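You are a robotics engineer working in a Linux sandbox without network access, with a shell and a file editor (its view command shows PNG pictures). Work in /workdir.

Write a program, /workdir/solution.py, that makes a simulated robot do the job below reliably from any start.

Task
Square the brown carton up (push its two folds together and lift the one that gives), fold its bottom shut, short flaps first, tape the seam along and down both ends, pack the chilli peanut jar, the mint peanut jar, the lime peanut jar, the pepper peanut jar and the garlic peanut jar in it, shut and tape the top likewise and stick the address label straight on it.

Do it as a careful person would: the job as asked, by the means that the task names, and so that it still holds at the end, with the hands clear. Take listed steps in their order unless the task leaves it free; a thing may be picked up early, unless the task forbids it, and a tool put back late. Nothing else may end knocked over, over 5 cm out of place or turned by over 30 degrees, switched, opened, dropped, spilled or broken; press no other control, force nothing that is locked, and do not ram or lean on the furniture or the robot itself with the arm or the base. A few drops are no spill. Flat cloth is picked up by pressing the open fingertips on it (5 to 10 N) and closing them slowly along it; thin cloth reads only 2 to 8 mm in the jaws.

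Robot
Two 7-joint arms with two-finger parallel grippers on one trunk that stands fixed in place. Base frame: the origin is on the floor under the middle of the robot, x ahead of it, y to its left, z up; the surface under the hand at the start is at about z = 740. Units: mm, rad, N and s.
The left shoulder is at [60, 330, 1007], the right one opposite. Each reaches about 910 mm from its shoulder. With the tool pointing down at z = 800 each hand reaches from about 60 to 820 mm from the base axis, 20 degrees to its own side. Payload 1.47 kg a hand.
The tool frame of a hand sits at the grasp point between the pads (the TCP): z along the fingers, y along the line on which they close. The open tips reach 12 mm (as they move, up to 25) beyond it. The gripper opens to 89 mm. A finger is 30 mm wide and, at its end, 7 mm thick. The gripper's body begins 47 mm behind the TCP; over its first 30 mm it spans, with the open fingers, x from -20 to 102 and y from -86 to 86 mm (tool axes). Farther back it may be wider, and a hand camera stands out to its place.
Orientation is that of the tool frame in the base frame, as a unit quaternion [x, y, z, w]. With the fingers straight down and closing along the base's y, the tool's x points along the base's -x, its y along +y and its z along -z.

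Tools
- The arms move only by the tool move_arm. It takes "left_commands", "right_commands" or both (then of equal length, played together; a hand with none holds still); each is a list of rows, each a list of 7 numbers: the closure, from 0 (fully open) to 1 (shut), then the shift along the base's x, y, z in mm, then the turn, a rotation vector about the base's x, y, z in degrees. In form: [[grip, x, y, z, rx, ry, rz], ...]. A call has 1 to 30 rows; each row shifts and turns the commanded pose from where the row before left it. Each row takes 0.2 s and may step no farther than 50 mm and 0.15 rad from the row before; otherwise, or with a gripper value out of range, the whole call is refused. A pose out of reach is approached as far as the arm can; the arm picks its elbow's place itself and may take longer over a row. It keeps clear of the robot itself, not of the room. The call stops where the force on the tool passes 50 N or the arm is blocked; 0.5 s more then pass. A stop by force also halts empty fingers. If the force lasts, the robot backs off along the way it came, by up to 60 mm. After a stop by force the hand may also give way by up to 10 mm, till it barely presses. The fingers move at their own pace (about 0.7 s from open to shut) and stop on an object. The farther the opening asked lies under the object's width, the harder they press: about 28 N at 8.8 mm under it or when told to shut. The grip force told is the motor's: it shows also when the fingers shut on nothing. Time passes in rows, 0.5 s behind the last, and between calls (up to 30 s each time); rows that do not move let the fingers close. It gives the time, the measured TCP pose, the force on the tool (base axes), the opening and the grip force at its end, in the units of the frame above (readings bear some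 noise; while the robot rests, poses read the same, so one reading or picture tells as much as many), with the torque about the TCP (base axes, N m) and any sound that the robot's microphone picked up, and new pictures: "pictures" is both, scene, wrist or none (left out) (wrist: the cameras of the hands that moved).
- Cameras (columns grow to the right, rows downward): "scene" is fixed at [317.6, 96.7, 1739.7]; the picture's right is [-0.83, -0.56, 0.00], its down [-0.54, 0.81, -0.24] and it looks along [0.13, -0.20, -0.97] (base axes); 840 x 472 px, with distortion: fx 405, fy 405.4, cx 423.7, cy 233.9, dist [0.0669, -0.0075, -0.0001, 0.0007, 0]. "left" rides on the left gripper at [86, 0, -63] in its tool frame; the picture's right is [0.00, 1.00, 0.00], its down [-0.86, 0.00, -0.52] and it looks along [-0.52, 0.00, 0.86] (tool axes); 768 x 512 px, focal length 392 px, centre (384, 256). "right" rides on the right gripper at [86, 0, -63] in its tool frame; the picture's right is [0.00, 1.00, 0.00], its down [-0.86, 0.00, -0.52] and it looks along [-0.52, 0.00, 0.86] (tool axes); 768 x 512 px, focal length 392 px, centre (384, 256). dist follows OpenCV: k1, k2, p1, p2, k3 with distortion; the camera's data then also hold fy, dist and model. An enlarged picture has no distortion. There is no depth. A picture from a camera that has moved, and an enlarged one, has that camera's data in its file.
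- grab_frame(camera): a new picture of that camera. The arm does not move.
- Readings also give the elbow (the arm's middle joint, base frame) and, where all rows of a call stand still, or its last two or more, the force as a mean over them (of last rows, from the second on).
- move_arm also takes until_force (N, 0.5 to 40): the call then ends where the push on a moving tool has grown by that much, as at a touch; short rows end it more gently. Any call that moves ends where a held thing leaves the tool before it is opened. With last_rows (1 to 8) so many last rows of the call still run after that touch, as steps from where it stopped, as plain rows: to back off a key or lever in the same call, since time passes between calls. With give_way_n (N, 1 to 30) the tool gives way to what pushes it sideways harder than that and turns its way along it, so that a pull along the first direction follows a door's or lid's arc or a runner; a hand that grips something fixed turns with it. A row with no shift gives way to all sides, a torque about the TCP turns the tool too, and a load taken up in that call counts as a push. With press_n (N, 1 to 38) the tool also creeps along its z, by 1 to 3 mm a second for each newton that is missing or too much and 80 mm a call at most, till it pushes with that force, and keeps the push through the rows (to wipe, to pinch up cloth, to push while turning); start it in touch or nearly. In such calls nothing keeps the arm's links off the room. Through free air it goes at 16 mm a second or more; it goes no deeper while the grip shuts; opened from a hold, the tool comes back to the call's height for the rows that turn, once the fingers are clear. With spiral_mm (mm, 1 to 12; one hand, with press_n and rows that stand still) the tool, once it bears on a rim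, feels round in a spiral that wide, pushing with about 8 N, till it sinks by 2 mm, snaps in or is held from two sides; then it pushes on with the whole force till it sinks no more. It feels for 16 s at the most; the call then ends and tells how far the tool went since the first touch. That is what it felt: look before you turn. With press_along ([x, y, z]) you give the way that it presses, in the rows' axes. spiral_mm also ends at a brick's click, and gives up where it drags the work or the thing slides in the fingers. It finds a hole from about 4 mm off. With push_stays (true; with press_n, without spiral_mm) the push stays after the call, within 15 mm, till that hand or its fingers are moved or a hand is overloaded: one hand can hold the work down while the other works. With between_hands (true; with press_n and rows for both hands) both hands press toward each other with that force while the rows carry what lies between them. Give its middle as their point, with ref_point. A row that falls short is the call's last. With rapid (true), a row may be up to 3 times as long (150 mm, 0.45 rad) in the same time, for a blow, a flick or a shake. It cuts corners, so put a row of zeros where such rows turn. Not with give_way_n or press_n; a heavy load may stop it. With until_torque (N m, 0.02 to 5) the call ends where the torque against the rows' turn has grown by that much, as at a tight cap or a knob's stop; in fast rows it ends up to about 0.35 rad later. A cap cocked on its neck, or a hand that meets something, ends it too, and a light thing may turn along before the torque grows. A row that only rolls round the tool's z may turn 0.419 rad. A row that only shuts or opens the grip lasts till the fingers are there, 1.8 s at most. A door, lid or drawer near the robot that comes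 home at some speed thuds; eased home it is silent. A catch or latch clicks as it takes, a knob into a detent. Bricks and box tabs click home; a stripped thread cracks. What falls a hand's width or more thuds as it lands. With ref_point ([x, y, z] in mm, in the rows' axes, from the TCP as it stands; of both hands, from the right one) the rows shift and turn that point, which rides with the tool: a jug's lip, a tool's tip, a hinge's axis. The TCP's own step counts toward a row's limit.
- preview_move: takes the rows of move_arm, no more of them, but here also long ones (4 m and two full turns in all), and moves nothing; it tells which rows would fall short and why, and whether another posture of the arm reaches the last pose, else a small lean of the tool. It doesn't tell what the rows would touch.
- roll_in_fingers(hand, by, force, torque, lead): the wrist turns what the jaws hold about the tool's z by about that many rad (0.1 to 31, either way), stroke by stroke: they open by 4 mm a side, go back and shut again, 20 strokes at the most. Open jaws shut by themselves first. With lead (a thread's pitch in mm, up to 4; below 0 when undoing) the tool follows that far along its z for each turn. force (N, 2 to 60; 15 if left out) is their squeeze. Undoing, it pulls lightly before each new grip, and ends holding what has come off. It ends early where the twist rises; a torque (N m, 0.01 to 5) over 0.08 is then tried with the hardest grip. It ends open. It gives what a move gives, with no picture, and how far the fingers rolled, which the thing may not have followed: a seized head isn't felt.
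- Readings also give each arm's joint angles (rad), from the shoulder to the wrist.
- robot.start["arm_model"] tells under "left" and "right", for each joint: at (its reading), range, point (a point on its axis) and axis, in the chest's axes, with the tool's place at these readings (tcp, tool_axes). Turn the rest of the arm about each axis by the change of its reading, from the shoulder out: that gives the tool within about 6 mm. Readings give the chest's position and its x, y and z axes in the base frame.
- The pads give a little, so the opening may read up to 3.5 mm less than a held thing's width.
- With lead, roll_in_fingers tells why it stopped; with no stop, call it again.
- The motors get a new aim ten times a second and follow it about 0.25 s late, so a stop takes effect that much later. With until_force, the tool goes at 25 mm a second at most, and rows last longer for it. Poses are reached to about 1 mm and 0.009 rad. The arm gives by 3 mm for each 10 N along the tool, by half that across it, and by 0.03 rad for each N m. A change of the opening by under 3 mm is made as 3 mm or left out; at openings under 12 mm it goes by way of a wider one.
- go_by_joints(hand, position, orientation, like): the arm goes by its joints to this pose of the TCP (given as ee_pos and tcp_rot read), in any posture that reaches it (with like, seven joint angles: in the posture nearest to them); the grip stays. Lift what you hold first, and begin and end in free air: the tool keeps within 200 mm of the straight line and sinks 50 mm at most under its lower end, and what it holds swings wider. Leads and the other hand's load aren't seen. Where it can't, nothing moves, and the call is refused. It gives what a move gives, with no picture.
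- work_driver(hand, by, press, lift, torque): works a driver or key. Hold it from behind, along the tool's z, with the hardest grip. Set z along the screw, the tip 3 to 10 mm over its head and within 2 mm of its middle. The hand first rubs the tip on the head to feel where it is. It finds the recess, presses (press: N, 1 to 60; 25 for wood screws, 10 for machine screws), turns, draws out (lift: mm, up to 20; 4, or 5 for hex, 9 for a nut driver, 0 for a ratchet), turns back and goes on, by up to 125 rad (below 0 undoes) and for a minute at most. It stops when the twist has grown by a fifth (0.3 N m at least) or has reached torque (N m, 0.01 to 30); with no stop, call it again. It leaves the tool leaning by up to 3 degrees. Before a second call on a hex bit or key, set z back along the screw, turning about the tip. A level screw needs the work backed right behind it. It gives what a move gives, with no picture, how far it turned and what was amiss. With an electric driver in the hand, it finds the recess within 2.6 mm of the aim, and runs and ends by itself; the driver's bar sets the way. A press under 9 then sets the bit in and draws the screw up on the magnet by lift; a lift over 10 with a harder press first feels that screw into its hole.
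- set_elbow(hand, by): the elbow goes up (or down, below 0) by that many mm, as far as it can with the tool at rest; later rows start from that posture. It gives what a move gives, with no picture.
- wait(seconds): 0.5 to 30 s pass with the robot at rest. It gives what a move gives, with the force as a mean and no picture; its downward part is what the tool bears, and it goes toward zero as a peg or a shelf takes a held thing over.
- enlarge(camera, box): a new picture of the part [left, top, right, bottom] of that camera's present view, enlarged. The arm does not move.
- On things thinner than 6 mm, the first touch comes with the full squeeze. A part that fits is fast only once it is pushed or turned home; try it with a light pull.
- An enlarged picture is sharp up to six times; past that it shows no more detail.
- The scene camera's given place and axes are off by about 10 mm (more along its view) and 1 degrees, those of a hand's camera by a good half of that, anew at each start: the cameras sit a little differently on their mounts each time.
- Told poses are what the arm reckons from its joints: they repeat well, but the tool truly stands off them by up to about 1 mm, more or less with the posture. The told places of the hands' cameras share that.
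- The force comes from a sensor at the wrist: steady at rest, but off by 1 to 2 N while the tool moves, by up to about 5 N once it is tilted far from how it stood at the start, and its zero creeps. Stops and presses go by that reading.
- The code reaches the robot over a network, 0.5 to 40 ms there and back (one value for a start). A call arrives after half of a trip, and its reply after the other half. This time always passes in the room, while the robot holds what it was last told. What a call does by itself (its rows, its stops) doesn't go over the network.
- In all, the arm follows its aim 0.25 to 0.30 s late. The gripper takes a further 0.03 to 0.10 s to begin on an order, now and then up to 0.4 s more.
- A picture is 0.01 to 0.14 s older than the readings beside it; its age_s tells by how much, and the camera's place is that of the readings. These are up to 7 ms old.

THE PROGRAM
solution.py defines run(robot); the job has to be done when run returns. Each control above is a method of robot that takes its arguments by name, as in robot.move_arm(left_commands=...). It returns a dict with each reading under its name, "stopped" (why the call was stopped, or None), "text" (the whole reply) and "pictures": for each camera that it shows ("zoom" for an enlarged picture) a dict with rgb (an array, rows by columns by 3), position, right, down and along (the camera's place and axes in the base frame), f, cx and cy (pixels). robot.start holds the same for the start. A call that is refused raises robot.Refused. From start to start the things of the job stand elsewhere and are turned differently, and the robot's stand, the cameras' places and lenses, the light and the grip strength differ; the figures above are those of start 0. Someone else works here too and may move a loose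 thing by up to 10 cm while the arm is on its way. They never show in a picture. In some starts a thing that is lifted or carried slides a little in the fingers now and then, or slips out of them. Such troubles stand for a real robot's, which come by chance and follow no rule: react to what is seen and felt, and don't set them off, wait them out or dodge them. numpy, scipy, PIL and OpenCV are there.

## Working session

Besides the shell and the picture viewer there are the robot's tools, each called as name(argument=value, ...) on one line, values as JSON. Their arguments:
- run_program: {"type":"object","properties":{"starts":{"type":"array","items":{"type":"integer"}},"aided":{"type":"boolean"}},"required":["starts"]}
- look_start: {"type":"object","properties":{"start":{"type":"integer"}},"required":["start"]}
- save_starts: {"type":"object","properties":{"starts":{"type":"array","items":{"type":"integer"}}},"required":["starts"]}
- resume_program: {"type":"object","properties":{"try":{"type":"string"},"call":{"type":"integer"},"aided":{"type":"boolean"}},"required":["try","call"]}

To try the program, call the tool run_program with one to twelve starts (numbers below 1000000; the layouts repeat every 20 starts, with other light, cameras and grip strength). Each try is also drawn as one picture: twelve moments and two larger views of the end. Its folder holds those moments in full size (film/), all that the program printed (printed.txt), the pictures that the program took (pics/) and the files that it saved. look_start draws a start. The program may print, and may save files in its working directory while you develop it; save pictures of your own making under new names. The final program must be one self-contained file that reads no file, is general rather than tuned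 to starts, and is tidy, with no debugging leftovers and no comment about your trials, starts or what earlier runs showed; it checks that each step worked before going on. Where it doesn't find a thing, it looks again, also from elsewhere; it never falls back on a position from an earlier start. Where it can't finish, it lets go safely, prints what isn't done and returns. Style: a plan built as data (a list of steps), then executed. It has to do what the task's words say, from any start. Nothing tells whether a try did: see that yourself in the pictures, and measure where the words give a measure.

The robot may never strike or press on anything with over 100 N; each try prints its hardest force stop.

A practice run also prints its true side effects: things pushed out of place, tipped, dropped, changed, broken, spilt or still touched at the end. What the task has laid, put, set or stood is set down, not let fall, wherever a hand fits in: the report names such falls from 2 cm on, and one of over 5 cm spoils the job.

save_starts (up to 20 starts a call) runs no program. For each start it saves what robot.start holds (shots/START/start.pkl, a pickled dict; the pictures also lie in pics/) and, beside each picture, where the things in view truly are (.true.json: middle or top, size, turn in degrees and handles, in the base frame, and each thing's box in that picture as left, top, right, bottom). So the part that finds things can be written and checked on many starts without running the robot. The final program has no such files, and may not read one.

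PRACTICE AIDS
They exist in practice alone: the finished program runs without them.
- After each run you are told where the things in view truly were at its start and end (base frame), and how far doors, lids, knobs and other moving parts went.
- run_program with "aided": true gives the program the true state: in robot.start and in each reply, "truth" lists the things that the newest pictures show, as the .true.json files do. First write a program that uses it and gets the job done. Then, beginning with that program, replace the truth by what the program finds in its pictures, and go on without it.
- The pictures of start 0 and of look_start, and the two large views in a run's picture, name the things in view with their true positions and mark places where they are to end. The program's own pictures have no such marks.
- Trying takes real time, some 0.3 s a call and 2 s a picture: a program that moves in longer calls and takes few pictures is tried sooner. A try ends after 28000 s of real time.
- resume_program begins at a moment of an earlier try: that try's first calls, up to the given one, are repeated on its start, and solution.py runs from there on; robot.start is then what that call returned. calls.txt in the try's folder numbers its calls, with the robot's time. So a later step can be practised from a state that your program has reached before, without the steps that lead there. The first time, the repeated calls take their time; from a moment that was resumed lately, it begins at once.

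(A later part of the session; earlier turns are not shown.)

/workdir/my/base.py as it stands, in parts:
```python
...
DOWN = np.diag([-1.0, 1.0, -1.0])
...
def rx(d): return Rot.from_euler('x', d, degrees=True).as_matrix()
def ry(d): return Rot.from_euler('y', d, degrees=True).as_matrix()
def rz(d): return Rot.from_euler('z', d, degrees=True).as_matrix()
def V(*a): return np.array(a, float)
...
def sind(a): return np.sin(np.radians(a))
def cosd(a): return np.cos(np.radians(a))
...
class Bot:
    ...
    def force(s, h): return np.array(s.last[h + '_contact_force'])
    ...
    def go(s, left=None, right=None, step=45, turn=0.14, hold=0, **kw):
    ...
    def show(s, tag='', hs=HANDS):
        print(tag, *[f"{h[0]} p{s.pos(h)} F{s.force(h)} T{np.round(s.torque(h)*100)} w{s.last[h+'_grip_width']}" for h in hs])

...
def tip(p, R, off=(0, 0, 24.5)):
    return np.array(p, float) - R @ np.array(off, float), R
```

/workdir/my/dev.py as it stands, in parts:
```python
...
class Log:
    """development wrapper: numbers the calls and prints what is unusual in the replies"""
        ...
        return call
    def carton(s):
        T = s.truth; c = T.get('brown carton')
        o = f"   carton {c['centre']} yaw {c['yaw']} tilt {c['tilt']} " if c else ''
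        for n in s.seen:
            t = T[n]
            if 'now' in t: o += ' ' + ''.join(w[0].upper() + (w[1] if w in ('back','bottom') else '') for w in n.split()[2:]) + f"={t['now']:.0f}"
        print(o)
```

run_program(starts=[15], aided=true)

```text
start 15: the program ran to its end; ended at 28 s after 20 calls; force stops 0; side effects: carton left is still touched; carton right is still touched; carton back is still touched; picture: runs/005_start15/film.png
truly, at the start (base frame, mm): brown carton middle [475.0, -125.0, 742.0], turned -90.0 degrees; chilli peanut jar middle [373.0, 166.0, 788.0], turned -99.0 degrees; brown carton inside top [430.0, -125.0, 838.0], turned -90.0 degrees; mint peanut jar middle [419.0, 74.0, 788.0], turned -90.0 degrees; lime peanut jar middle [465.0, 166.0, 788.0], turned -81.0 degrees; pepper peanut jar middle [511.0, 74.0, 788.0], turned -99.0 degrees; garlic peanut jar middle [557.0, 166.0, 788.0], turned -90.0 degrees; address label middle [669.0, 85.0, 815.0], turned -90.0 degrees; brown carton left bottom flap middle [380.0, -105.0, 749.0], turned to 0.0 degrees (shut 90.0, open 0.0); brown carton front bottom flap middle [376.0, -125.0, 742.0], turned to 0.0 degrees (shut 90.0, open 0.0); brown carton left wall middle [475.0, -105.0, 749.0], turned to 2.0 degrees (shut 90.0, open 0.0); jar board middle [465.0, 120.0, 745.0], turned -90.0 degrees; brown carton back bottom flap middle [376.0, -315.0, 752.0], turned to 0.0 degrees (shut 90.0, open 0.0); brown carton back wall middle [475.0, -315.0, 752.0], turned to 178.0 degrees (shut 90.0, open 0.0); brown carton left top flap middle [570.0, -105.0, 749.0], turned to 0.0 degrees (shut 90.0, open 0.0); brown carton front top flap middle [574.0, -125.0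, 742.0], turned to 0.0 degrees (shut 90.0, open 0.0)
truly, at the end (base frame, mm): brown carton inside top [433.0, -96.0, 849.0], turned -90.0 degrees; mint peanut jar middle [419.0, 74.0, 788.0], turned -90.0 degrees; pepper peanut jar middle [511.0, 74.0, 788.0], turned -99.0 degrees; garlic peanut jar middle [557.0, 166.0, 788.0], turned -90.0 degrees; address label middle [669.0, 85.0, 815.0], turned -90.0 degrees; brown carton left wall middle [477.0, -85.0, 758.0], turned to 2.0 degrees (shut 90.0, open 0.0); brown carton right wall middle [475.0, -314.0, 776.0], turned to 2.0 degrees (shut 90.0, open 0.0); jar board middle [465.0, 120.0, 745.0], turned -90.0 degrees; brown carton left bottom flap middle [382.0, -84.0, 758.0], turned to 0.0 degrees (shut 90.0, open 0.0); red tape gun middle [505.0, -535.0, 769.0], turned 0.0 degrees; brown carton back wall middle [476.0, -293.0, 781.0], turned to 178.0 degrees (shut 90.0, open 0.0); brown carton left top flap middle [572.0, -85.0, 758.0], turned to 0.0 degrees (shut 90.0, open 0.0); brown carton front bottom flap middle [378.0, -104.0, 753.0], turned to 0.0 degrees (shut 90.0, open 0.0); brown carton right top flap middle [570.0, -315.0, 776.0], turned to -0.0 degrees (shut 90.0, open 0.0); brown carton front top flap middle [576.0, -106.0, 753.0], turned to 0.0 degrees (shut 90.0, open 0.0); brown carton back bottom flap middle [377.0, -292.0, 781.0], turned to 0.0 degrees (shut 90.0, open 0.0)
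truly, parts that move: brown carton left bottom flap turns from 90 (shut) to 0 (open) degrees: 0 at the start, 0 to 0 on the way, 0 at the end; brown carton front bottom flap turns from 90 (shut) to 0 (open) degrees: 0 at the start, 0 to 0 on the way, 0 at the end; brown carton left wall turns from 90 (shut) to 0 (open) degrees: 2 at the start, 2 to 2 on the way, 2 at the end; brown carton back bottom flap turns from 90 (shut) to 0 (open) degrees: 0 at the start, 0 to 0 on the way, 0 at the end; brown carton back wall turns from 90 (shut) to 0 (open) degrees: 178 at the start, 178 to 178 on the way, 178 at the end; brown carton left top flap turns from 90 (shut) to 0 (open) degrees: 0 at the start, 0 to 0 on the way, 0 at the end; brown carton front top flap turns from 90 (shut) to 0 (open) degrees: 0 at the start, 0 to 0 on the way, 0 at the end; brown carton right wall turns from 90 (shut) to 0 (open) degrees: 2 at the start, 2 to 2 on the way, 2 at the end
-90.0 tilt 0  LW=2 RW=2 BaW=178 LBoF=0 RTF=-0 LTF=0 FBoF=0 BaBoF=0
-419 l p[467.5   7.6 771.8] F[ 0.   5.8 10.4] T[-6.  0. -1.] w0.0 r p[ 475.  -426.7  766.4] F[  0.  -12.1   1. ] T[-11.  -1.   4.] w0.0
   carton [475.0, -125.0, 742.0] yaw -90.0 tilt 0  LW=2 RW=2 BaW=178 LBoF=0 LTF=0 RTF=-0 FBoF=0 BaBoF=0
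   carton [475.0, -125.0, 742.0] yaw -90.0 tilt 0  LW=2 RW=2 BaW=178 LBoF=0 LTF=0 RTF=-0 FBoF=0 BaBoF=0 FTF=0
746.5 l p[467.6   7.7 772. ] F[-0.1  5.7 10.8] T[0. 0. 0.] w0.0 r p[ 474.8 -424.7  770.6] F[ -0.2 -11.1  -1. ] T[-16.  -7.   3.] w0.0
   carton [475.0, -125.0, 742.0] yaw -90.0 tilt 0  LW=2 RW=2 BaW=178 LBoF=0 LTF=0 RTF=-0 FBoF=0 FTF=0 BaBoF=0
751.5 l p[467.6   7.9 772.1] F[-0.4  6.2 11.5] T[-1.  0. -1.] w0.0 r p[ 474.7 -424.2  775.5] F[ -0.3 -11.   -0.9] T[-16.  -6.   4.] w0.0
   carton [475.0, -125.0, 742.0] yaw -90.0 tilt 0  LW=2 RW=2 LBoF=0 BaW=178 LTF=0 RTF=-0 FBoF=0 FTF=0 BaBoF=0
756.5 l p[467.7   8.1 772.1] F[-0.5  6.6 12.1] T[ 0.  2. -1.] w0.0 r p[ 474.2 -423.8  780.7] F[ -0.3 -11.2  -0.5] T[-18.  -6.   5.] w0.0
   carton [475.0, -125.0, 742.0] yaw -90.0 tilt 0  LW=2 RW=2 LBoF=0 BaW=178 LTF=0 RTF=-0 FBoF=0 FTF=0 BaBoF=0
761.5 l p[467.8   8.4 772.3] F[-0.6  7.1 12.4] T[-1.  2. -1.] w0.0 r p[ 474.4 -422.8  786.1] F[ -0.1 -12.2  -0.6] T[-21.  -4.   4.] w0.0
   carton [475.0, -125.0, 742.0] yaw -90.0 tilt 0  LW=2 RW=2 LBoF=0 BaW=178 LTF=0 RTF=-0 FBoF=0 FTF=0 BaBoF=0
766.5 l p[467.8   8.5 772.5] F[-0.9  7.6 12.7] T[-2.  2. -1.] w0.0 r p[ 474.4 -422.4  790.9] F[  0.  -11.8  -0.5] T[-18.  -5.   4.] w0.0
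   carton [475.0, -125.0, 742.0] yaw -90.0 tilt 0  LW=2 RW=2 LBoF=0 BaW=178 LTF=0 RTF=-0 FBoF=0 FTF=0 BaBoF=0
771.5 l p[467.7   8.8 772.9] F[-0.9  8.1 13. ] T[-3.  4. -1.] w0.0 r p[ 474.7 -421.8  795.6] F[  0.1 -12.3  -0.3] T[-20.   3.   4.] w0.0
   carton [475.0, -125.0, 742.0] yaw -90.0 tilt 0  LW=2 RW=2 LBoF=0 BaW=178 LTF=0 RTF=-0 FBoF=0 FTF=0 BaBoF=0
776.5 l p[467.8   9.1 773.1] F[-1.4  8.6 13.6] T[-3.  0. -2.] w0.0 r p[ 474.9 -421.3  801. ] F[  0.1 -11.9  -0.3] T[-20.   1.   3.] w0.0
   carton [475.0, -125.0, 742.0] yaw -90.0 tilt 0  LW=2 RW=2 LBoF=0 BaW=178 LTF=0 RTF=-0 FBoF=0 FTF=0 BaBoF=0
781.5 l p[467.8   9.3 773.3] F[-1.5  9.1 14. ] T[-4.  3. -3.] w0.0 r p[ 474.6 -420.5  806.3] F[ -0.2 -12.    0. ] T[-21.  -5.   2.] w0.0
   carton [475.0, -125.0, 742.0] yaw -90.0 tilt 0  LW=2 RW=2 LBoF=0 BaW=178 LTF=0 FBoF=0 RTF=-0 FTF=0 BaBoF=0
   carton [475.0, -125.0, 742.0] yaw -90.0 tilt 0  LW=2 RW=2 LBoF=0 BaW=178 LTF=0 FBoF=0 RTF=-0 FTF=0 BaBoF=0
```

```bash
cd /workdir; grep -v carton runs/005_start15/printed.txt | head -14; python3 - <<'E'
import re
s=open('my/dev.py').read()
s=s[:s.index("    def carton(s):")]+'''    def carton(s):
        T = s.truth; c = T.get('brown carton') if 'brown carton' in s.seen else None
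        o = f"   carton {c['centre']} yaw {c['yaw']} tilt {c['tilt']} " if c else '   '
        c = T.get('brown carton inside') if 'brown carton inside' in s.seen else None
        if c: o += f"inside {c['top']} yaw {c['yaw']} "
        for n in sorted(s.seen, key=lambda n: n.split()[::-1]):
            t = T[n]
            if 'now' in t:
                w = n.split()[2:]
                o += ' ' + w[0][0].upper() + {'wall': 'w', 'top': 't', 'bottom': 'b'}[w[1]] + f"={t['now']:.0f}"
        if 'red tape gun' in s.seen:
            t = T['red tape gun']; o += f" | gun {t['centre']} yaw {t['yaw']} tilt {t['tilt']} h {t.get('handles')}"
        print(o)
'''
open('my/dev.py','w').write(s)
E
cat my/base.py my/dev.py > solution.py; cat >> solution.py <<'E'
def run(robot):
    robot=Log(robot)
    b = Bot(robot)
    b.grip={'left':1,'right':1}
    RL=rz(90)@DOWN; RR=rz(-90)@DOWN
    RR=rz(-180)@DOWN
    b.go(left=[tip(V(465,11,900),RL),tip(V(465,11,741.5),RL)], right=[(V(475,-448,950),rz(-90)@DOWN),tip(V(475,-448,900),RR),tip(V(475,-448,741.5),RR)]); b.show()
    y=-444
    for k in range(16):
        y+=2
        b.go(right=[tip(V(475,y,741.5),RR)],hold=2); b.show(y)
        if b.force('right')[1]<-15: break
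    b.go(right=[(None,None)],pictures='scene'); robot.carton()
    z=741.5
    for k in range(12):
        z+=5; y+=0.2+k*0.12
        b.go(right=[tip(V(475,y,z),RR)],hold=2); b.show(z)
        if k%4==3: robot.grab_frame(camera='scene'); robot.carton()
E
```

```text
 l p[464.7  -0.2 771.2] F[-3.1  3.2 11.7] T[-9.  7. -5.] w0.0 r p[ 474.1 -445.5  765.9] F[-0.2 -0.2 -0.3] T[ 1. -1.  0.] w0.0
 l p[465.7   3.6 771.4] F[-1.3  0.6  9. ] T[-12.   0.  -2.] w0.0 r p[ 475.3 -439.   766.4] F[-0.1 -5.7 -0.4] T[-4. -4.  2.] w0.0
-433 l p[466.    4.8 771.6] F[-1.3  1.8  9.3] T[-10.   3.  -3.] w0.0 r p[ 475.4 -437.8  766.4] F[ 0.  -7.6  0.9] T[-3.  2.  3.] w0.0
-431 l p[466.1   5.5 771.5] F[-1.3  2.8  9.7] T[-3.  3. -4.] w0.0 r p[ 475.2 -436.7  766.4] F[ 0.  -8.8  1. ] T[-6. -2.  3.] w0.0
-429 l p[466.5   6.8 771.5] F[-1.6  4.7 10.4] T[-4. -1. -4.] w0.0 r p[ 474.8 -435.5  766.5] F[  0.2 -10.7   0.6] T[-11.   0.   3.] w0.0
-427 l p[466.8   7.4 771.4] F[-1.2  5.4 10.7] T[ 0.  0. -2.] w0.0 r p[ 475.  -433.9  766.2] F[  0.  -11.5   0.6] T[-12.   1.   5.] w0.0
-425 l p[467.1   7.6 771.5] F[-0.9  5.9 10.5] T[-4. -3. -1.] w0.0 r p[ 474.9 -432.6  766.4] F[  0.  -12.    0.8] T[-15.   1.   5.] w0.0
-423 l p[467.4   7.6 771.7] F[-0.3  5.4 10.2] T[ 1. -3.  0.] w0.0 r p[ 474.6 -430.5  766.4] F[  0.1 -11.7   0.8] T[-12.  -1.   4.] w0.0
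-421 l p[467.5   7.5 771.8] F[-0.2  5.4 10.2] T[-1. -3.  0.] w0.0 r p[ 474.8 -428.   766.5] F[  0.1 -11.9   0.9] T[-11.   0.   4.] w0.0
-419 l p[467.5   7.6 771.8] F[ 0.   5.8 10.4] T[-6.  0. -1.] w0.0 r p[ 475.  -426.7  766.4] F[  0.  -12.1   1. ] T[-11.  -1.   4.] w0.0
746.5 l p[467.6   7.7 772. ] F[-0.1  5.7 10.8] T[0. 0. 0.] w0.0 r p[ 474.8 -424.7  770.6] F[ -0.2 -11.1  -1. ] T[-16.  -7.   3.] w0.0
751.5 l p[467.6   7.9 772.1] F[-0.4  6.2 11.5] T[-1.  0. -1.] w0.0 r p[ 474.7 -424.2  775.5] F[ -0.3 -11.   -0.9] T[-16.  -6.   4.] w0.0
756.5 l p[467.7   8.1 772.1] F[-0.5  6.6 12.1] T[ 0.  2. -1.] w0.0 r p[ 474.2 -423.8  780.7] F[ -0.3 -11.2  -0.5] T[-18.  -6.   5.] w0.0
761.5 l p[467.8   8.4 772.3] F[-0.6  7.1 12.4] T[-1.  2. -1.] w0.0 r p[ 474.4 -422.8  786.1] F[ -0.1 -12.2  -0.6] T[-21.  -4.   4.] w0.0
```

run_program(starts=[15], aided=true)

```text
start 15: the program ran to its end; ended at 34 s after 28 calls; force stops 0; side effects: jar board is still touched; carton left is still touched; carton right is still touched; picture: runs/006_start15/film.png
truly, at the start (base frame, mm): brown carton middle [475.0, -125.0, 742.0], turned -90.0 degrees; chilli peanut jar middle [373.0, 166.0, 788.0], turned -99.0 degrees; brown carton inside top [430.0, -125.0, 838.0], turned -90.0 degrees; mint peanut jar middle [419.0, 74.0, 788.0], turned -90.0 degrees; lime peanut jar middle [465.0, 166.0, 788.0], turned -81.0 degrees; pepper peanut jar middle [511.0, 74.0, 788.0], turned -99.0 degrees; garlic peanut jar middle [557.0, 166.0, 788.0], turned -90.0 degrees; address label middle [669.0, 85.0, 815.0], turned -90.0 degrees; brown carton left bottom flap middle [380.0, -105.0, 749.0], turned to 0.0 degrees (shut 90.0, open 0.0); brown carton front bottom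 flap middle [376.0, -125.0, 742.0], turned to 0.0 degrees (shut 90.0, open 0.0); brown carton left wall middle [475.0, -105.0, 749.0], turned to 2.0 degrees (shut 90.0, open 0.0); jar board middle [465.0, 120.0, 745.0], turned -90.0 degrees; brown carton back bottom flap middle [376.0, -315.0, 752.0], turned to 0.0 degrees (shut 90.0, open 0.0); brown carton back wall middle [475.0, -315.0, 752.0], turned to 178.0 degrees (shut 90.0, open 0.0); brown carton left top flap middle [570.0, -105.0, 749.0], turned to 0.0 degrees (shut 90.0, open 0.0); brown carton front top flap middle [574.0, -125.0, 742.0], turned to 0.0 degrees (shut 90.0, open 0.0)
truly, at the end (base frame, mm): brown carton middle [476.0, -114.0, 742.0], turned -90.0 degrees; chilli peanut jar middle [373.0, 168.0, 788.0], turned -99.0 degrees; brown carton inside top [431.0, -114.0, 838.0], turned -90.0 degrees; mint peanut jar middle [419.0, 76.0, 788.0], turned -90.0 degrees; lime peanut jar middle [465.0, 168.0, 788.0], turned -81.0 degrees; pepper peanut jar middle [511.0, 76.0, 788.0], turned -99.0 degrees; garlic peanut jar middle [557.0, 168.0, 788.0], turned -90.0 degrees; address label middle [669.0, 85.0, 815.0], turned -90.0 degrees; brown carton left wall middle [476.0, -87.0, 779.0], turned to 20.8 degrees (shut 90.0, open 0.0); jar board middle [465.0, 122.0, 745.0], turned -90.0 degrees; brown carton right wall middle [476.0, -318.0, 776.0], turned to 20.8 degrees (shut 90.0, open 0.0); brown carton back wall middle [476.0, -291.0, 813.0], turned to 159.2 degrees (shut 90.0, open 0.0); brown carton left bottom flap middle [381.0, -87.0, 779.0], turned to 0.0 degrees (shut 90.0, open 0.0); red tape gun middle [505.0, -535.0, 769.0], turned 0.0 degrees; brown carton right top flap middle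 [570.0, -318.0, 776.0], turned to -0.0 degrees (shut 90.0, open 0.0); brown carton left top flap middle [571.0, -87.0, 779.0], turned to 0.0 degrees (shut 90.0, open 0.0)
truly, parts that move: brown carton left bottom flap turns from 90 (shut) to 0 (open) degrees: 0 at the start, 0 to 0 on the way, 0 at the end; brown carton front bottom flap turns from 90 (shut) to 0 (open) degrees: 0 at the start, 0 to 0 on the way, 0 at the end; brown carton left wall turns from 90 (shut) to 0 (open) degrees: 2 at the start, 2 to 20.8 on the way, 20.8 at the end; brown carton back bottom flap turns from 90 (shut) to 0 (open) degrees: 0 at the start, 0 to 0 on the way, 0 at the end; brown carton back wall turns from 90 (shut) to 0 (open) degrees: 178 at the start, 159.2 to 178 on the way, 159.2 at the end; brown carton left top flap turns from 90 (shut) to 0 (open) degrees: 0 at the start, 0 to 0 on the way, 0 at the end; brown carton front top flap turns from 90 (shut) to 0 (open) degrees: 0 at the start, 0 to 0 on the way, 0 at the end; brown carton back top flap turns from 90 (shut) to 0 (open) degrees: 0 at the start, 0 to 0 on the way, 0 at the end
.] w0.0 r p[ 474.8 -431.3  766.5] F[ -0.1 -15.2   1. ] T[-17.  -3.  10.] w0.0
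   carton [475.0, -114.0, 742.0] yaw -90.0 tilt 0 inside [431.0, -114.0, 838.0] yaw -90.0  Bb=0 Fb=0 Lb=0 Lt=0 Bw=178 Lw=2 | gun [505.0, -535.0, 769.0] yaw 0.0 tilt 0 h [[411.0, -552.0, 769.0]]
746.5 l p[465.2  16.3 766.1] F[-0.7  9.5  2.6] T[21.  0. -3.] w0.0 r p[ 474.5 -430.9  771.3] F[  0.1 -14.5  -0.5] T[-16.  -2.   6.] w0.0
751.5 l p[465.2  16.4 766.1] F[-0.7  9.9  2.8] T[17.  0. -3.] w0.0 r p[ 474.5 -430.4  776.1] F[  0.1 -14.4   0. ] T[-15.   0.   6.] w0.0
756.5 l p[465.2  16.4 766.1] F[-0.6  9.9  2.3] T[17.  2. -3.] w0.0 r p[ 474.3 -429.9  781.2] F[  0.1 -14.1   0.1] T[-17.   0.   5.] w0.0
761.5 l p[465.2  16.5 766.1] F[-0.6 10.   2.6] T[18.  1. -4.] w0.0 r p[ 474.4 -429.1  786.1] F[  0.  -13.6   0.3] T[-15.   2.   6.] w0.0
   carton [475.0, -114.0, 742.0] yaw -90.0 tilt 0 inside [431.0, -113.0, 838.0] yaw -90.0  Bb=0 Fb=0 Lb=0 Lt=0 Bw=172 Lw=8 | gun [505.0, -535.0, 769.0] yaw 0.0 tilt 0 h [[411.0, -552.0, 769.0]]
766.5 l p[465.2  16.6 766.1] F[-0.8  9.9  2.7] T[19. -2. -4.] w0.0 r p[ 474.5 -428.5  791.9] F[  0.  -14.1   0.8] T[-19.   1.   6.] w0.0
771.5 l p[465.2  16.6 766.1] F[-0.6 10.1  2.6] T[17.  1. -4.] w0.0 r p[ 474.6 -427.3  796.7] F[ -0.3 -13.8   0.9] T[-16.  -1.   5.] w0.0
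776.5 l p[465.2  16.7 765.8] F[-1.  10.4  3. ] T[18. -2. -3.] w0.0 r p[ 474.9 -426.5  801.3] F[ -0.3 -13.3   0.9] T[-18.   2.   6.] w0.0
781.5 l p[465.3  16.8 765.8] F[-0.7 10.5  2.8] T[17.  4. -2.] w0.0 r p[ 475.  -425.2  806.6] F[ -0.1 -13.5   1.1] T[-19.   3.   1.] w0.0
   carton [476.0, -114.0, 742.0] yaw -90.0 tilt 0 inside [431.0, -113.0, 838.0] yaw -90.0  Bb=0 Fb=0 Lb=0 Lt=0 Bw=166 Lw=14 | gun [505.0, -535.0, 769.0] yaw 0.0 tilt 0 h [[411.0, -552.0, 769.0]]
786.5 l p[465.3  16.8 765.8] F[-0.9 10.6  2.8] T[16.  1. -2.] w0.0 r p[ 475.2 -424.   811.2] F[ -0.5 -13.3   1.5] T[-22.  -1.   1.] w0.0
791.5 l p[465.3  16.9 765.7] F[-0.8 10.5  2.7] T[17.  1. -2.] w0.0 r p[ 475.5 -422.1  817.8] F[  0.7 -13.    1.9] T[-18.  -2.  -1.] w0.0
796.5 l p[465.3  16.9 765.7] F[-0.6 10.6  2.6] T[17.  2. -1.] w0.0 r p[ 475.3 -420.7  822.2] F[  0.  -12.    1.9] T[-20.  -3.  -1.] w0.0
801.5 l p[465.3  16.9 765.7] F[-0.8 10.7  2.8] T[16. -2. -2.] w0.0 r p[ 475.3 -419.   827.1] F[ -0.1 -11.6   2.1] T[-15.   2.  -1.] w0.0
   carton [476.0, -114.0, 742.0] yaw -90.0 tilt 0 inside [431.0, -114.0, 838.0] yaw -90.0  Bb=0 Fb=0 Lb=0 Lt=0 Bw=159 Lw=21 | gun [505.0, -535.0, 769.0] yaw 0.0 tilt 0 h [[411.0, -552.0, 769.0]]
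```

```bash
cd /workdir; cat my/base.py my/dev.py > solution.py; cat >> solution.py <<'E'
def run(robot):
    robot=Log(robot)
    b = Bot(robot)
    b.grip={'left':1,'right':1}
    RL=rz(90)@DOWN
    RR=rz(-180)@DOWN
    b.go(left=[tip(V(465,11,900),RL),tip(V(465,11,741.5),RL)], right=[(V(475,-448,950),rz(-90)@DOWN),tip(V(475,-448,900),RR),tip(V(475,-448,741.5),RR)]); b.show()
    b.go(left=[tip(V(465,-2,741.5),RL)],right=[tip(V(475,-432,741.5),RR)],step=3,hold=2); b.show()
    def C(th,sq,dn=8): return tip(V(475,-240-190*cosd(th)-9+sq,743+190*sind(th)-dn),RR)
    for th,sq in ((10,6),(20,4),(30,2),(40,0)):
        b.go(right=[C(th-5,sq+1),C(th,sq)],step=8,hold=2); b.show(th)
    robot.grab_frame(camera='scene'); robot.carton()
    b.go(left=[tip(V(465,8,741.5),RL)],step=3,hold=2); b.show('left off')
    robot.grab_frame(camera='scene'); robot.carton()
    R=ry(-40)@DOWN
    b.go(left=[tip(V(440,12,850),RL),tip(V(280,12,850),RL),tip(V(290,-90,800),R),tip(V(342,-90,765),R)]); b.show()
    b.go(left=[tip(V(342,-90,740),R)],until_force=8,step=5,pictures='both'); b.show(); robot.carton()
    b.go(left=[(b.cmd['left'][0]-V(0,0,3),None)],hold=2); b.show()
    for th in (50,60,70,80,90,100,110):
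        b.go(right=[C(th-5,0,15),C(th,0,15)],step=8,hold=2); b.show(th)
    robot.grab_frame(camera='scene'); robot.carton()
    for th in (105,100,95,90,85,80,75,70):
        b.go(right=[C(th,0,15)],step=8,hold=2); b.show(th)
    b.go(right=[(None,None)],pictures='both'); robot.carton()
E
```

```text
(no output)
```

run_program(starts=[15], aided=true)

```text
start 15: the program ran to its end; ended at 55 s after 29 calls; force stops 0; side effects: carton left is still touched; carton left bottom is still touched; picture: runs/007_start15/film.png
truly, at the start (base frame, mm): brown carton middle [475.0, -125.0, 742.0], turned -90.0 degrees; chilli peanut jar middle [373.0, 166.0, 788.0], turned -99.0 degrees; brown carton inside top [430.0, -125.0, 838.0], turned -90.0 degrees; mint peanut jar middle [419.0, 74.0, 788.0], turned -90.0 degrees; lime peanut jar middle [465.0, 166.0, 788.0], turned -81.0 degrees; pepper peanut jar middle [511.0, 74.0, 788.0], turned -99.0 degrees; garlic peanut jar middle [557.0, 166.0, 788.0], turned -90.0 degrees; address label middle [669.0, 85.0, 815.0], turned -90.0 degrees; brown carton left bottom flap middle [380.0, -105.0, 749.0], turned to 0.0 degrees (shut 90.0, open 0.0); brown carton front bottom flap middle [376.0, -125.0, 742.0], turned to 0.0 degrees (shut 90.0, open 0.0); brown carton left wall middle [475.0, -105.0, 749.0], turned to 2.0 degrees (shut 90.0, open 0.0); jar board middle [465.0, 120.0, 745.0], turned -90.0 degrees; brown carton back bottom flap middle [376.0, -315.0, 752.0], turned to 0.0 degrees (shut 90.0, open 0.0); brown carton back wall middle [475.0, -315.0, 752.0], turned to 178.0 degrees (shut 90.0, open 0.0); brown carton left top flap middle [570.0, -105.0, 749.0], turned to 0.0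 degrees (shut 90.0, open 0.0); brown carton front top flap middle [574.0, -125.0, 742.0], turned to 0.0 degrees (shut 90.0, open 0.0)
truly, at the end (base frame, mm): chilli peanut jar middle [373.0, 166.0, 788.0], turned -99.0 degrees; brown carton inside top [337.0, -122.0, 839.0], turned -73.0 degrees; mint peanut jar middle [419.0, 74.0, 788.0], turned -90.0 degrees; lime peanut jar middle [465.0, 166.0, 788.0], turned -81.0 degrees; pepper peanut jar middle [511.0, 74.0, 788.0], turned -99.0 degrees; garlic peanut jar middle [557.0, 166.0, 788.0], turned -90.0 degrees; address label middle [669.0, 85.0, 815.0], turned -90.0 degrees; brown carton left bottom flap middle [287.0, -116.0, 749.0], turned to -2.5 degrees (shut 90.0, open 0.0); brown carton left wall middle [378.0, -88.0, 752.0], turned to 2.0 degrees (shut 90.0, open 0.0); brown carton front bottom flap middle [290.0, -136.0, 742.0], turned to 2.9 degrees (shut 90.0, open 0.0); brown carton left top flap middle [469.0, -60.0, 758.0], turned to -1.9 degrees (shut 90.0, open 0.0); brown carton front top flap middle [479.0, -78.0, 751.0], turned to 2.3 degrees (shut 90.0, open 0.0); brown carton back wall middle [440.0, -289.0, 755.0], turned to 178.0 degrees (shut 90.0, open 0.0); brown carton back top flap middle [534.0, -260.0, 760.0], turned to -0.2 degrees (shut 90.0, open 0.0); brown carton back bottom flap middle [346.0, -318.0, 752.0], turned to -2.5 degrees (shut 90.0, open 0.0); jar board middle [465.0, 120.0, 745.0], turned -90.0 degrees
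truly, parts that move: brown carton left bottom flap turns from 90 (shut) to 0 (open) degrees: 0 at the start, -2.5 to 0 on the way, -2.5 at the end; brown carton front bottom flap turns from 90 (shut) to 0 (open) degrees: 0 at the start, 0 to 2.9 on the way, 2.9 at the end; brown carton left wall turns from 90 (shut) to 0 (open) degrees: 2 at the start, 2 to 40.8 on the way, 2 at the end; brown carton back bottom flap turns from 90 (shut) to 0 (open) degrees: 0 at the start, -2.5 to 0 on the way, -2.5 at the end; brown carton back wall turns from 90 (shut) to 0 (open) degrees: 178 at the start, 139.3 to 178 on the way, 178 at the end; brown carton left top flap turns from 90 (shut) to 0 (open) degrees: 0 at the start, -1.9 to 0 on the way, -1.9 at the end; brown carton front top flap turns from 90 (shut) to 0 (open) degrees: 0 at the start, 0 to 2.3 on the way, 2.3 at the end; brown carton back top flap turns from 90 (shut) to 0 (open) degrees: 0 at the start, -0.2 to 0 on the way, -0.2 at the end
 p[326.1 -90.4 779.4] F[-0.1 -0.6  3. ] T[12.  4. 10.] w0.0 r p[ 475.2 -395.   882.2] F[ 0.1  0.  -0.1] T[1. 2. 0.] w0.0
   inside [338.0, -122.0, 839.0] yaw -73.0  Bb=-2 Fb=2 Lb=-2 Bt=-0 Ft=2 Lt=-2 Bw=178 Lw=2 | gun [505.0, -535.0, 769.0] yaw 0.0 tilt 0 h [[411.0, -552.0, 769.0]]
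 l p[326.1 -90.4 778.6] F[-0.6  1.1  7.5] T[18.  5. 11.] w0.0 r p[ 475.2 -395.   882.2] F[ 0.  -0.1 -0.1] T[1. 1. 0.] w0.0
50 l p[326.1 -90.4 778.5] F[-0.6  0.9  7.5] T[19.  5. 12.] w0.0 r p[ 475.2 -371.5  898.7] F[-0.1  0.  -0.2] T[ 0. -2. -1.] w0.0
60 l p[326.1 -90.4 778.5] F[-0.7  0.9  7.3] T[18.  3. 12.] w0.0 r p[ 475.1 -344.   917.4] F[-0.2  0.1 -0.3] T[-1. -3. -1.] w0.0
70 l p[326.1 -90.4 778.5] F[-0.8  0.8  7.4] T[18.  2. 12.] w0.0 r p[ 475.7 -314.1  931.5] F[ 0.   0.  -0.2] T[-1.  0.  0.] w0.0
80 l p[326.1 -90.4 778.5] F[-0.5  0.9  7.4] T[17.  6. 11.] w0.0 r p[ 474.6 -282.2  940.2] F[-0.2  0.1  0. ] T[-1. -2.  0.] w0.0
90 l p[326.1 -90.5 778.5] F[-0.5  1.   7.2] T[16.  6. 11.] w0.0 r p[ 474.9 -248.8  942.6] F[-0.1  0.1 -0.3] T[-1. -2.  0.] w0.0
100 l p[326.1 -90.5 778.5] F[-0.6  0.9  7.2] T[16.  4. 11.] w0.0 r p[ 474.8 -215.9  940.4] F[ 0.   0.  -0.2] T[-1. -1. -1.] w0.0
110 l p[326.1 -90.5 778.5] F[-0.4  0.7  7.2] T[18.  6. 12.] w0.0 r p[ 474.8 -184.   931.8] F[0.  0.  0.1] T[-1. -1.  0.] w0.0
   inside [337.0, -122.0, 839.0] yaw -73.0  Bb=-2 Fb=3 Lb=-2 Bt=-0 Ft=2 Lt=-2 Bw=178 Lw=2
105 l p[326.1 -90.5 778.5] F[-0.7  0.7  7.2] T[18.  3. 13.] w0.0 r p[ 475.  -199.4  936.8] F[ 0.   0.2 -0.1] T[-3.  1. -1.] w0.0
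100 l p[326.1 -90.5 778.5] F[-0.7  0.8  7.2] T[17.  2. 11.] w0.0 r p[ 474.6 -215.8  940.2] F[ 0.2  0.  -0.1] T[0. 2. 0.] w0.0
95 l p[326.1 -90.5 778.5] F[-0.4  0.8  7.2] T[17.  6. 12.] w0.0 r p[ 475.5 -232.9  942.5] F[-0.2  0.1  0. ] T[-3. -2.  0.] w0.0
90 l p[326.1 -90.5 778.5] F[-0.5  0.7  7.2] T[17.  5. 11.] w0.0 r p[ 474.5 -249.   942.8] F[-0.1  0.2  0.1] T[-3. -1.  0.] w0.0
85 l p[326.1 -90.5 778.5] F[-0.5  0.6  7.2] T[18.  4. 12.] w0.0 r p[ 475.  -265.1  942.9] F[ 0.1  0.1 -0.4] T[-2.  1.  0.] w0.0
80 l p[326.1 -90.5 778.5] F[-0.3  0.5  7.4] T[20.  8. 13.] w0.0 r p[ 475.1 -282.4  940.5] F[ 0.3  0.2 -0.2] T[-2.  3. -1.] w0.0
75 l p[326.1 -90.5 778.5] F[-0.4  0.6  7.2] T[19.  5. 11.] w0.0 r p[ 474.7 -298.5  936.7] F[ 0.2  0.3 -0.1] T[-4.  4. -1.] w0.0
70 l p[326.1 -90.5 778.5] F[-0.6  0.5  7.1] T[19.  3. 14.] w0.0 r p[ 475.2 -314.2  931.1] F[0.1 0.1 0. ] T[-2.  2.  0.] w0.0
   inside [337.0, -122.0, 839.0] yaw -73.0  Bb=-2 Fb=3 Lb=-2 Bt=-0 Ft=2 Lt=-2 Bw=178 Lw=2
```

```bash
cd /workdir; cat $(ls -d runs/* | tail -1)/printed.txt | cut -c1-170
```

```text
 l p[464.4  10.6 766.3] F[-0.1  0.2  0. ] T[-3. -1.  0.] w0.0 r p[ 475.  -449.   765.6] F[ 0.  -0.2 -0.4] T[1. 0. 0.] w0.0
 l p[465.3   5.6 766. ] F[-2.9 13.9  5.2] T[20.  6. -5.] w0.0 r p[ 475.1 -441.2  766.1] F[  0.2 -15.8  -0.6] T[-18.   1.  12.] w0.0
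10 l p[465.6   5.9 765.9] F[-2.5 14.   5.2] T[21.  6. -6.] w0.0 r p[ 475.2 -438.2  793.2] F[  0.1 -13.6   0.7] T[-20.   0.   3.] w0.0
20 l p[465.8   6.  765.9] F[-2.  14.4  4.9] T[15.  4. -3.] w0.0 r p[ 475.7 -430.1  825.8] F[ -0.2 -10.9   1.6] T[-16.  -3.  -1.] w0.0
30 l p[466.    5.1 765.7] F[-0.7 11.8  3. ] T[18.  0. -3.] w0.0 r p[ 475.6 -416.9  856.4] F[-0.4 -9.2  3. ] T[-13.   3.  -1.] w0.0
40 l p[465.9   4.  765.2] F[ 0.2 10.4  1.7] T[13.  5. -2.] w0.0 r p[ 475.9 -399.3  883.6] F[-0.2 -7.5  3.7] T[-7.  1. -2.] w0.0
   carton [476.0, -127.0, 742.0] yaw -90.0 tilt 0 inside [432.0, -127.0, 838.0] yaw -90.0  Bb=0 Fb=0 Lb=0 Bt=0 Lt=0 Bw=139 Lw=41
left off l p[464.2   8.1 765.5] F[-0.4  2.6  0.1] T[6. 1. 0.] w0.0 r p[ 475.3 -397.1  882.1] F[ 0.1 -3.4  1.1] T[-5. -2.  1.] w0.0
   carton [475.0, -123.0, 742.0] yaw -90.0 tilt 0 inside [430.0, -123.0, 838.0] yaw -90.0  Bb=0 Fb=0 Lb=0 Bt=0 Lt=0 Bw=140 Lw=40
 l p[326.5 -90.3 783.9] F[-0.1 -1.4  0.6] T[14.  3. 12.] w0.0 r p[ 475.3 -395.   882.1] F[ 0.  -0.2 -0.2] T[3. 1. 0.] w0.0
   [11 move_arm] stopped in row 4 (left hand): the force on the tool changed by as much as was asked; the commanded pose now lies on the row's line, as far along as the t
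 l p[326.1 -90.4 779.4] F[-0.1 -0.6  3. ] T[12.  4. 10.] w0.0 r p[ 475.2 -395.   882.2] F[ 0.1  0.  -0.1] T[1. 2. 0.] w0.0
   inside [338.0, -122.0, 839.0] yaw -73.0  Bb=-2 Fb=2 Lb=-2 Bt=-0 Ft=2 Lt=-2 Bw=178 Lw=2 | gun [505.0, -535.0, 769.0] yaw 0.0 tilt 0 h [[411.0, -552.0, 769.0]]
 l p[326.1 -90.4 778.6] F[-0.6  1.1  7.5] T[18.  5. 11.] w0.0 r p[ 475.2 -395.   882.2] F[ 0.  -0.1 -0.1] T[1. 1. 0.] w0.0
50 l p[326.1 -90.4 778.5] F[-0.6  0.9  7.5] T[19.  5. 12.] w0.0 r p[ 475.2 -371.5  898.7] F[-0.1  0.  -0.2] T[ 0. -2. -1.] w0.0
60 l p[326.1 -90.4 778.5] F[-0.7  0.9  7.3] T[18.  3. 12.] w0.0 r p[ 475.1 -344.   917.4] F[-0.2  0.1 -0.3] T[-1. -3. -1.] w0.0
70 l p[326.1 -90.4 778.5] F[-0.8  0.8  7.4] T[18.  2. 12.] w0.0 r p[ 475.7 -314.1  931.5] F[ 0.   0.  -0.2] T[-1.  0.  0.] w0.0
80 l p[326.1 -90.4 778.5] F[-0.5  0.9  7.4] T[17.  6. 11.] w0.0 r p[ 474.6 -282.2  940.2] F[-0.2  0.1  0. ] T[-1. -2.  0.] w0.0
90 l p[326.1 -90.5 778.5] F[-0.5  1.   7.2] T[16.  6. 11.] w0.0 r p[ 474.9 -248.8  942.6] F[-0.1  0.1 -0.3] T[-1. -2.  0.] w0.0
100 l p[326.1 -90.5 778.5] F[-0.6  0.9  7.2] T[16.  4. 11.] w0.0 r p[ 474.8 -215.9  940.4] F[ 0.   0.  -0.2] T[-1. -1. -1.] w0.0
110 l p[326.1 -90.5 778.5] F[-0.4  0.7  7.2] T[18.  6. 12.] w0.0 r p[ 474.8 -184.   931.8] F[0.  0.  0.1] T[-1. -1.  0.] w0.0
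   inside [337.0, -122.0, 839.0] yaw -73.0  Bb=-2 Fb=3 Lb=-2 Bt=-0 Ft=2 Lt=-2 Bw=178 Lw=2
105 l p[326.1 -90.5 778.5] F[-0.7  0.7  7.2] T[18.  3. 13.] w0.0 r p[ 475.  -199.4  936.8] F[ 0.   0.2 -0.1] T[-3.  1. -1.] w0.0
100 l p[326.1 -90.5 778.5] F[-0.7  0.8  7.2] T[17.  2. 11.] w0.0 r p[ 474.6 -215.8  940.2] F[ 0.2  0.  -0.1] T[0. 2. 0.] w0.0
95 l p[326.1 -90.5 778.5] F[-0.4  0.8  7.2] T[17.  6. 12.] w0.0 r p[ 475.5 -232.9  942.5] F[-0.2  0.1  0. ] T[-3. -2.  0.] w0.0
90 l p[326.1 -90.5 778.5] F[-0.5  0.7  7.2] T[17.  5. 11.] w0.0 r p[ 474.5 -249.   942.8] F[-0.1  0.2  0.1] T[-3. -1.  0.] w0.0
85 l p[326.1 -90.5 778.5] F[-0.5  0.6  7.2] T[18.  4. 12.] w0.0 r p[ 475.  -265.1  942.9] F[ 0.1  0.1 -0.4] T[-2.  1.  0.] w0.0
80 l p[326.1 -90.5 778.5] F[-0.3  0.5  7.4] T[20.  8. 13.] w0.0 r p[ 475.1 -282.4  940.5] F[ 0.3  0.2 -0.2] T[-2.  3. -1.] w0.0
75 l p[326.1 -90.5 778.5] F[-0.4  0.6  7.2] T[19.  5. 11.] w0.0 r p[ 474.7 -298.5  936.7] F[ 0.2  0.3 -0.1] T[-4.  4. -1.] w0.0
70 l p[326.1 -90.5 778.5] F[-0.6  0.5  7.1] T[19.  3. 14.] w0.0 r p[ 475.2 -314.2  931.1] F[0.1 0.1 0. ] T[-2.  2.  0.] w0.0
   inside [337.0, -122.0, 839.0] yaw -73.0  Bb=-2 Fb=3 Lb=-2 Bt=-0 Ft=2 Lt=-2 Bw=178 Lw=2
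```

```bash
cd /workdir; cat >> my/dev.py <<'E'

_print = print
def print(*a, **k):
    with open('log.txt', 'a') as f: _print(*a, **k, file=f)
E
cat > my/last.sh <<'E'
#!/bin/bash
d=$(ls -d /workdir/runs/* | tail -1); echo $d; cat $d/log.txt | cut -c1-${1:-190}; tail -5 $d/printed.txt
E
chmod +x my/last.sh
cat my/base.py my/dev.py > solution.py; cat >> solution.py <<'E'
def run(robot):
    robot=Log(robot)
    b = Bot(robot)
    b.grip={'left':1,'right':1}
    RR=rz(-180)@DOWN
    def RL(g): return rx(90-g)@rz(180)@DOWN
    b.go(left=[(V(465,60,1000),rz(90)@DOWN),tip(V(465,8,900),RL(70)),tip(V(465,8,743.5),RL(70))], right=[(V(475,-448,950),rz(-90)@DOWN),tip(V(475,-448,900),RR),tip(V(475,-448,741.5),RR)]); b.show()
    def A(th): return -10-min(120,190*(1-cosd(th)))
    def L(th,sq):
        g=np.interp(th,[0,25,60,90,120],[70,72,102,132,160]); h=np.interp(th,[0,70,100,120],[0,0,25,45])
        return tip(V(465,A(th)+8-sq-h*cosd(th),743.5+np.interp(th,[0,50,80],[0,0,4])+h*sind(th)),RL(g))
    def C(th,sq): return tip(V(475,A(th)-230-190*cosd(th)-9+sq,743+190*sind(th)-np.interp(th,[2,60],[8,20])),RR)
    b.go(left=[L(2,6)],right=[C(2,6)],step=3,hold=2); b.show()
    for th in range(10,121,10):
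        sq=np.interp(th,[0,40],[6,0])
        b.go(left=[L(th-5,sq),L(th,sq)],right=[C(th-5,sq),C(th,sq)],step=10,hold=2); b.show(th)
        if th in (60,90,120): robot.grab_frame(camera='scene'); robot.carton()
    for th in range(110,50,-10):
        b.go(left=[L(th+5,-2),L(th,-2)],right=[C(th+5,0),C(th,0)],step=10,hold=2); b.show(th)
    b.go(right=[(None,None)],pictures='scene'); robot.carton()
    robot.wait(seconds=10)
    b.go(right=[(None,None)],pictures='scene'); robot.carton()
E
```

```text
(no output)
```

run_program(starts=[15], aided=true)

```text
start 15: the program ran to its end; ended at 50 s after 26 calls; force stops 0; side effects: carton right is still touched; picture: runs/008_start15/film.png
truly, at the start (base frame, mm): brown carton middle [475.0, -125.0, 742.0], turned -90.0 degrees; chilli peanut jar middle [373.0, 166.0, 788.0], turned -99.0 degrees; brown carton inside top [430.0, -125.0, 838.0], turned -90.0 degrees; mint peanut jar middle [419.0, 74.0, 788.0], turned -90.0 degrees; lime peanut jar middle [465.0, 166.0, 788.0], turned -81.0 degrees; pepper peanut jar middle [511.0, 74.0, 788.0], turned -99.0 degrees; garlic peanut jar middle [557.0, 166.0, 788.0], turned -90.0 degrees; address label middle [669.0, 85.0, 815.0], turned -90.0 degrees; brown carton left bottom flap middle [380.0, -105.0, 749.0], turned to 0.0 degrees (shut 90.0, open 0.0); brown carton front bottom flap middle [376.0, -125.0, 742.0], turned to 0.0 degrees (shut 90.0, open 0.0); brown carton left wall middle [475.0, -105.0, 749.0], turned to 2.0 degrees (shut 90.0, open 0.0); jar board middle [465.0, 120.0, 745.0], turned -90.0 degrees; brown carton back bottom flap middle [376.0, -315.0, 752.0], turned to 0.0 degrees (shut 90.0, open 0.0); brown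 carton back wall middle [475.0, -315.0, 752.0], turned to 178.0 degrees (shut 90.0, open 0.0); brown carton left top flap middle [570.0, -105.0, 749.0], turned to 0.0 degrees (shut 90.0, open 0.0); brown carton front top flap middle [574.0, -125.0, 742.0], turned to 0.0 degrees (shut 90.0, open 0.0)
truly, at the end (base frame, mm): brown carton middle [472.0, -263.0, 742.0], turned -86.0 degrees; chilli peanut jar middle [373.0, 166.0, 788.0], turned -99.0 degrees; mint peanut jar middle [419.0, 74.0, 788.0], turned -90.0 degrees; lime peanut jar middle [465.0, 166.0, 788.0], turned -81.0 degrees; pepper peanut jar middle [511.0, 74.0, 788.0], turned -99.0 degrees; garlic peanut jar middle [557.0, 166.0, 788.0], turned -90.0 degrees; address label middle [669.0, 85.0, 815.0], turned -90.0 degrees; brown carton left wall middle [466.0, -175.0, 835.0], turned to 72.4 degrees (shut 90.0, open 0.0); brown carton right wall middle [483.0, -408.0, 834.0], turned to 72.4 degrees (shut 90.0, open 0.0); brown carton back wall middle [476.0, -320.0, 927.0], turned to 107.6 degrees (shut 90.0, open 0.0); brown carton left top flap middle [561.0, -168.0, 835.0], turned to -0.0 degrees (shut 90.0, open 0.0); brown carton left bottom flap middle [372.0, -181.0, 835.0], turned to -0.0 degrees (shut 90.0, open 0.0); brown carton right top flap middle [577.0, -401.0, 834.0], turned to -0.0 degrees (shut 90.0, open 0.0); brown carton back bottom flap middle [378.0, -327.0, 927.0], turned to 0.0 degrees (shut 90.0, open 0.0); brown carton back top flap middle [575.0, -313.0, 927.0], turned to 0.0 degrees (shut 90.0, open 0.0); red tape gun middle [505.0, -535.0, 769.0], turned 0.0 degrees
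truly, parts that move: brown carton left bottom flap turns from 90 (shut) to 0 (open) degrees: 0 at the start, 0 to 0 on the way, -0 at the end; brown carton front bottom flap turns from 90 (shut) to 0 (open) degrees: 0 at the start, 0 to 0 on the way, 0 at the end; brown carton left wall turns from 90 (shut) to 0 (open) degrees: 2 at the start, 2 to 114 on the way, 72.4 at the end; brown carton back bottom flap turns from 90 (shut) to 0 (open) degrees: 0 at the start, 0 to 0 on the way, 0 at the end; brown carton back wall turns from 90 (shut) to 0 (open) degrees: 178 at the start, 66 to 178 on the way, 107.6 at the end; brown carton left top flap turns from 90 (shut) to 0 (open) degrees: 0 at the start, 0 to 0 on the way, -0 at the end; brown carton front top flap turns from 90 (shut) to 0 (open) degrees: 0 at the start, 0 to 1.1 on the way, 1.1 at the end; brown carton back top flap turns from 90 (shut) to 0 (open) degrees: -0 at the start, -0 to -0 on the way, 0 at the end
```

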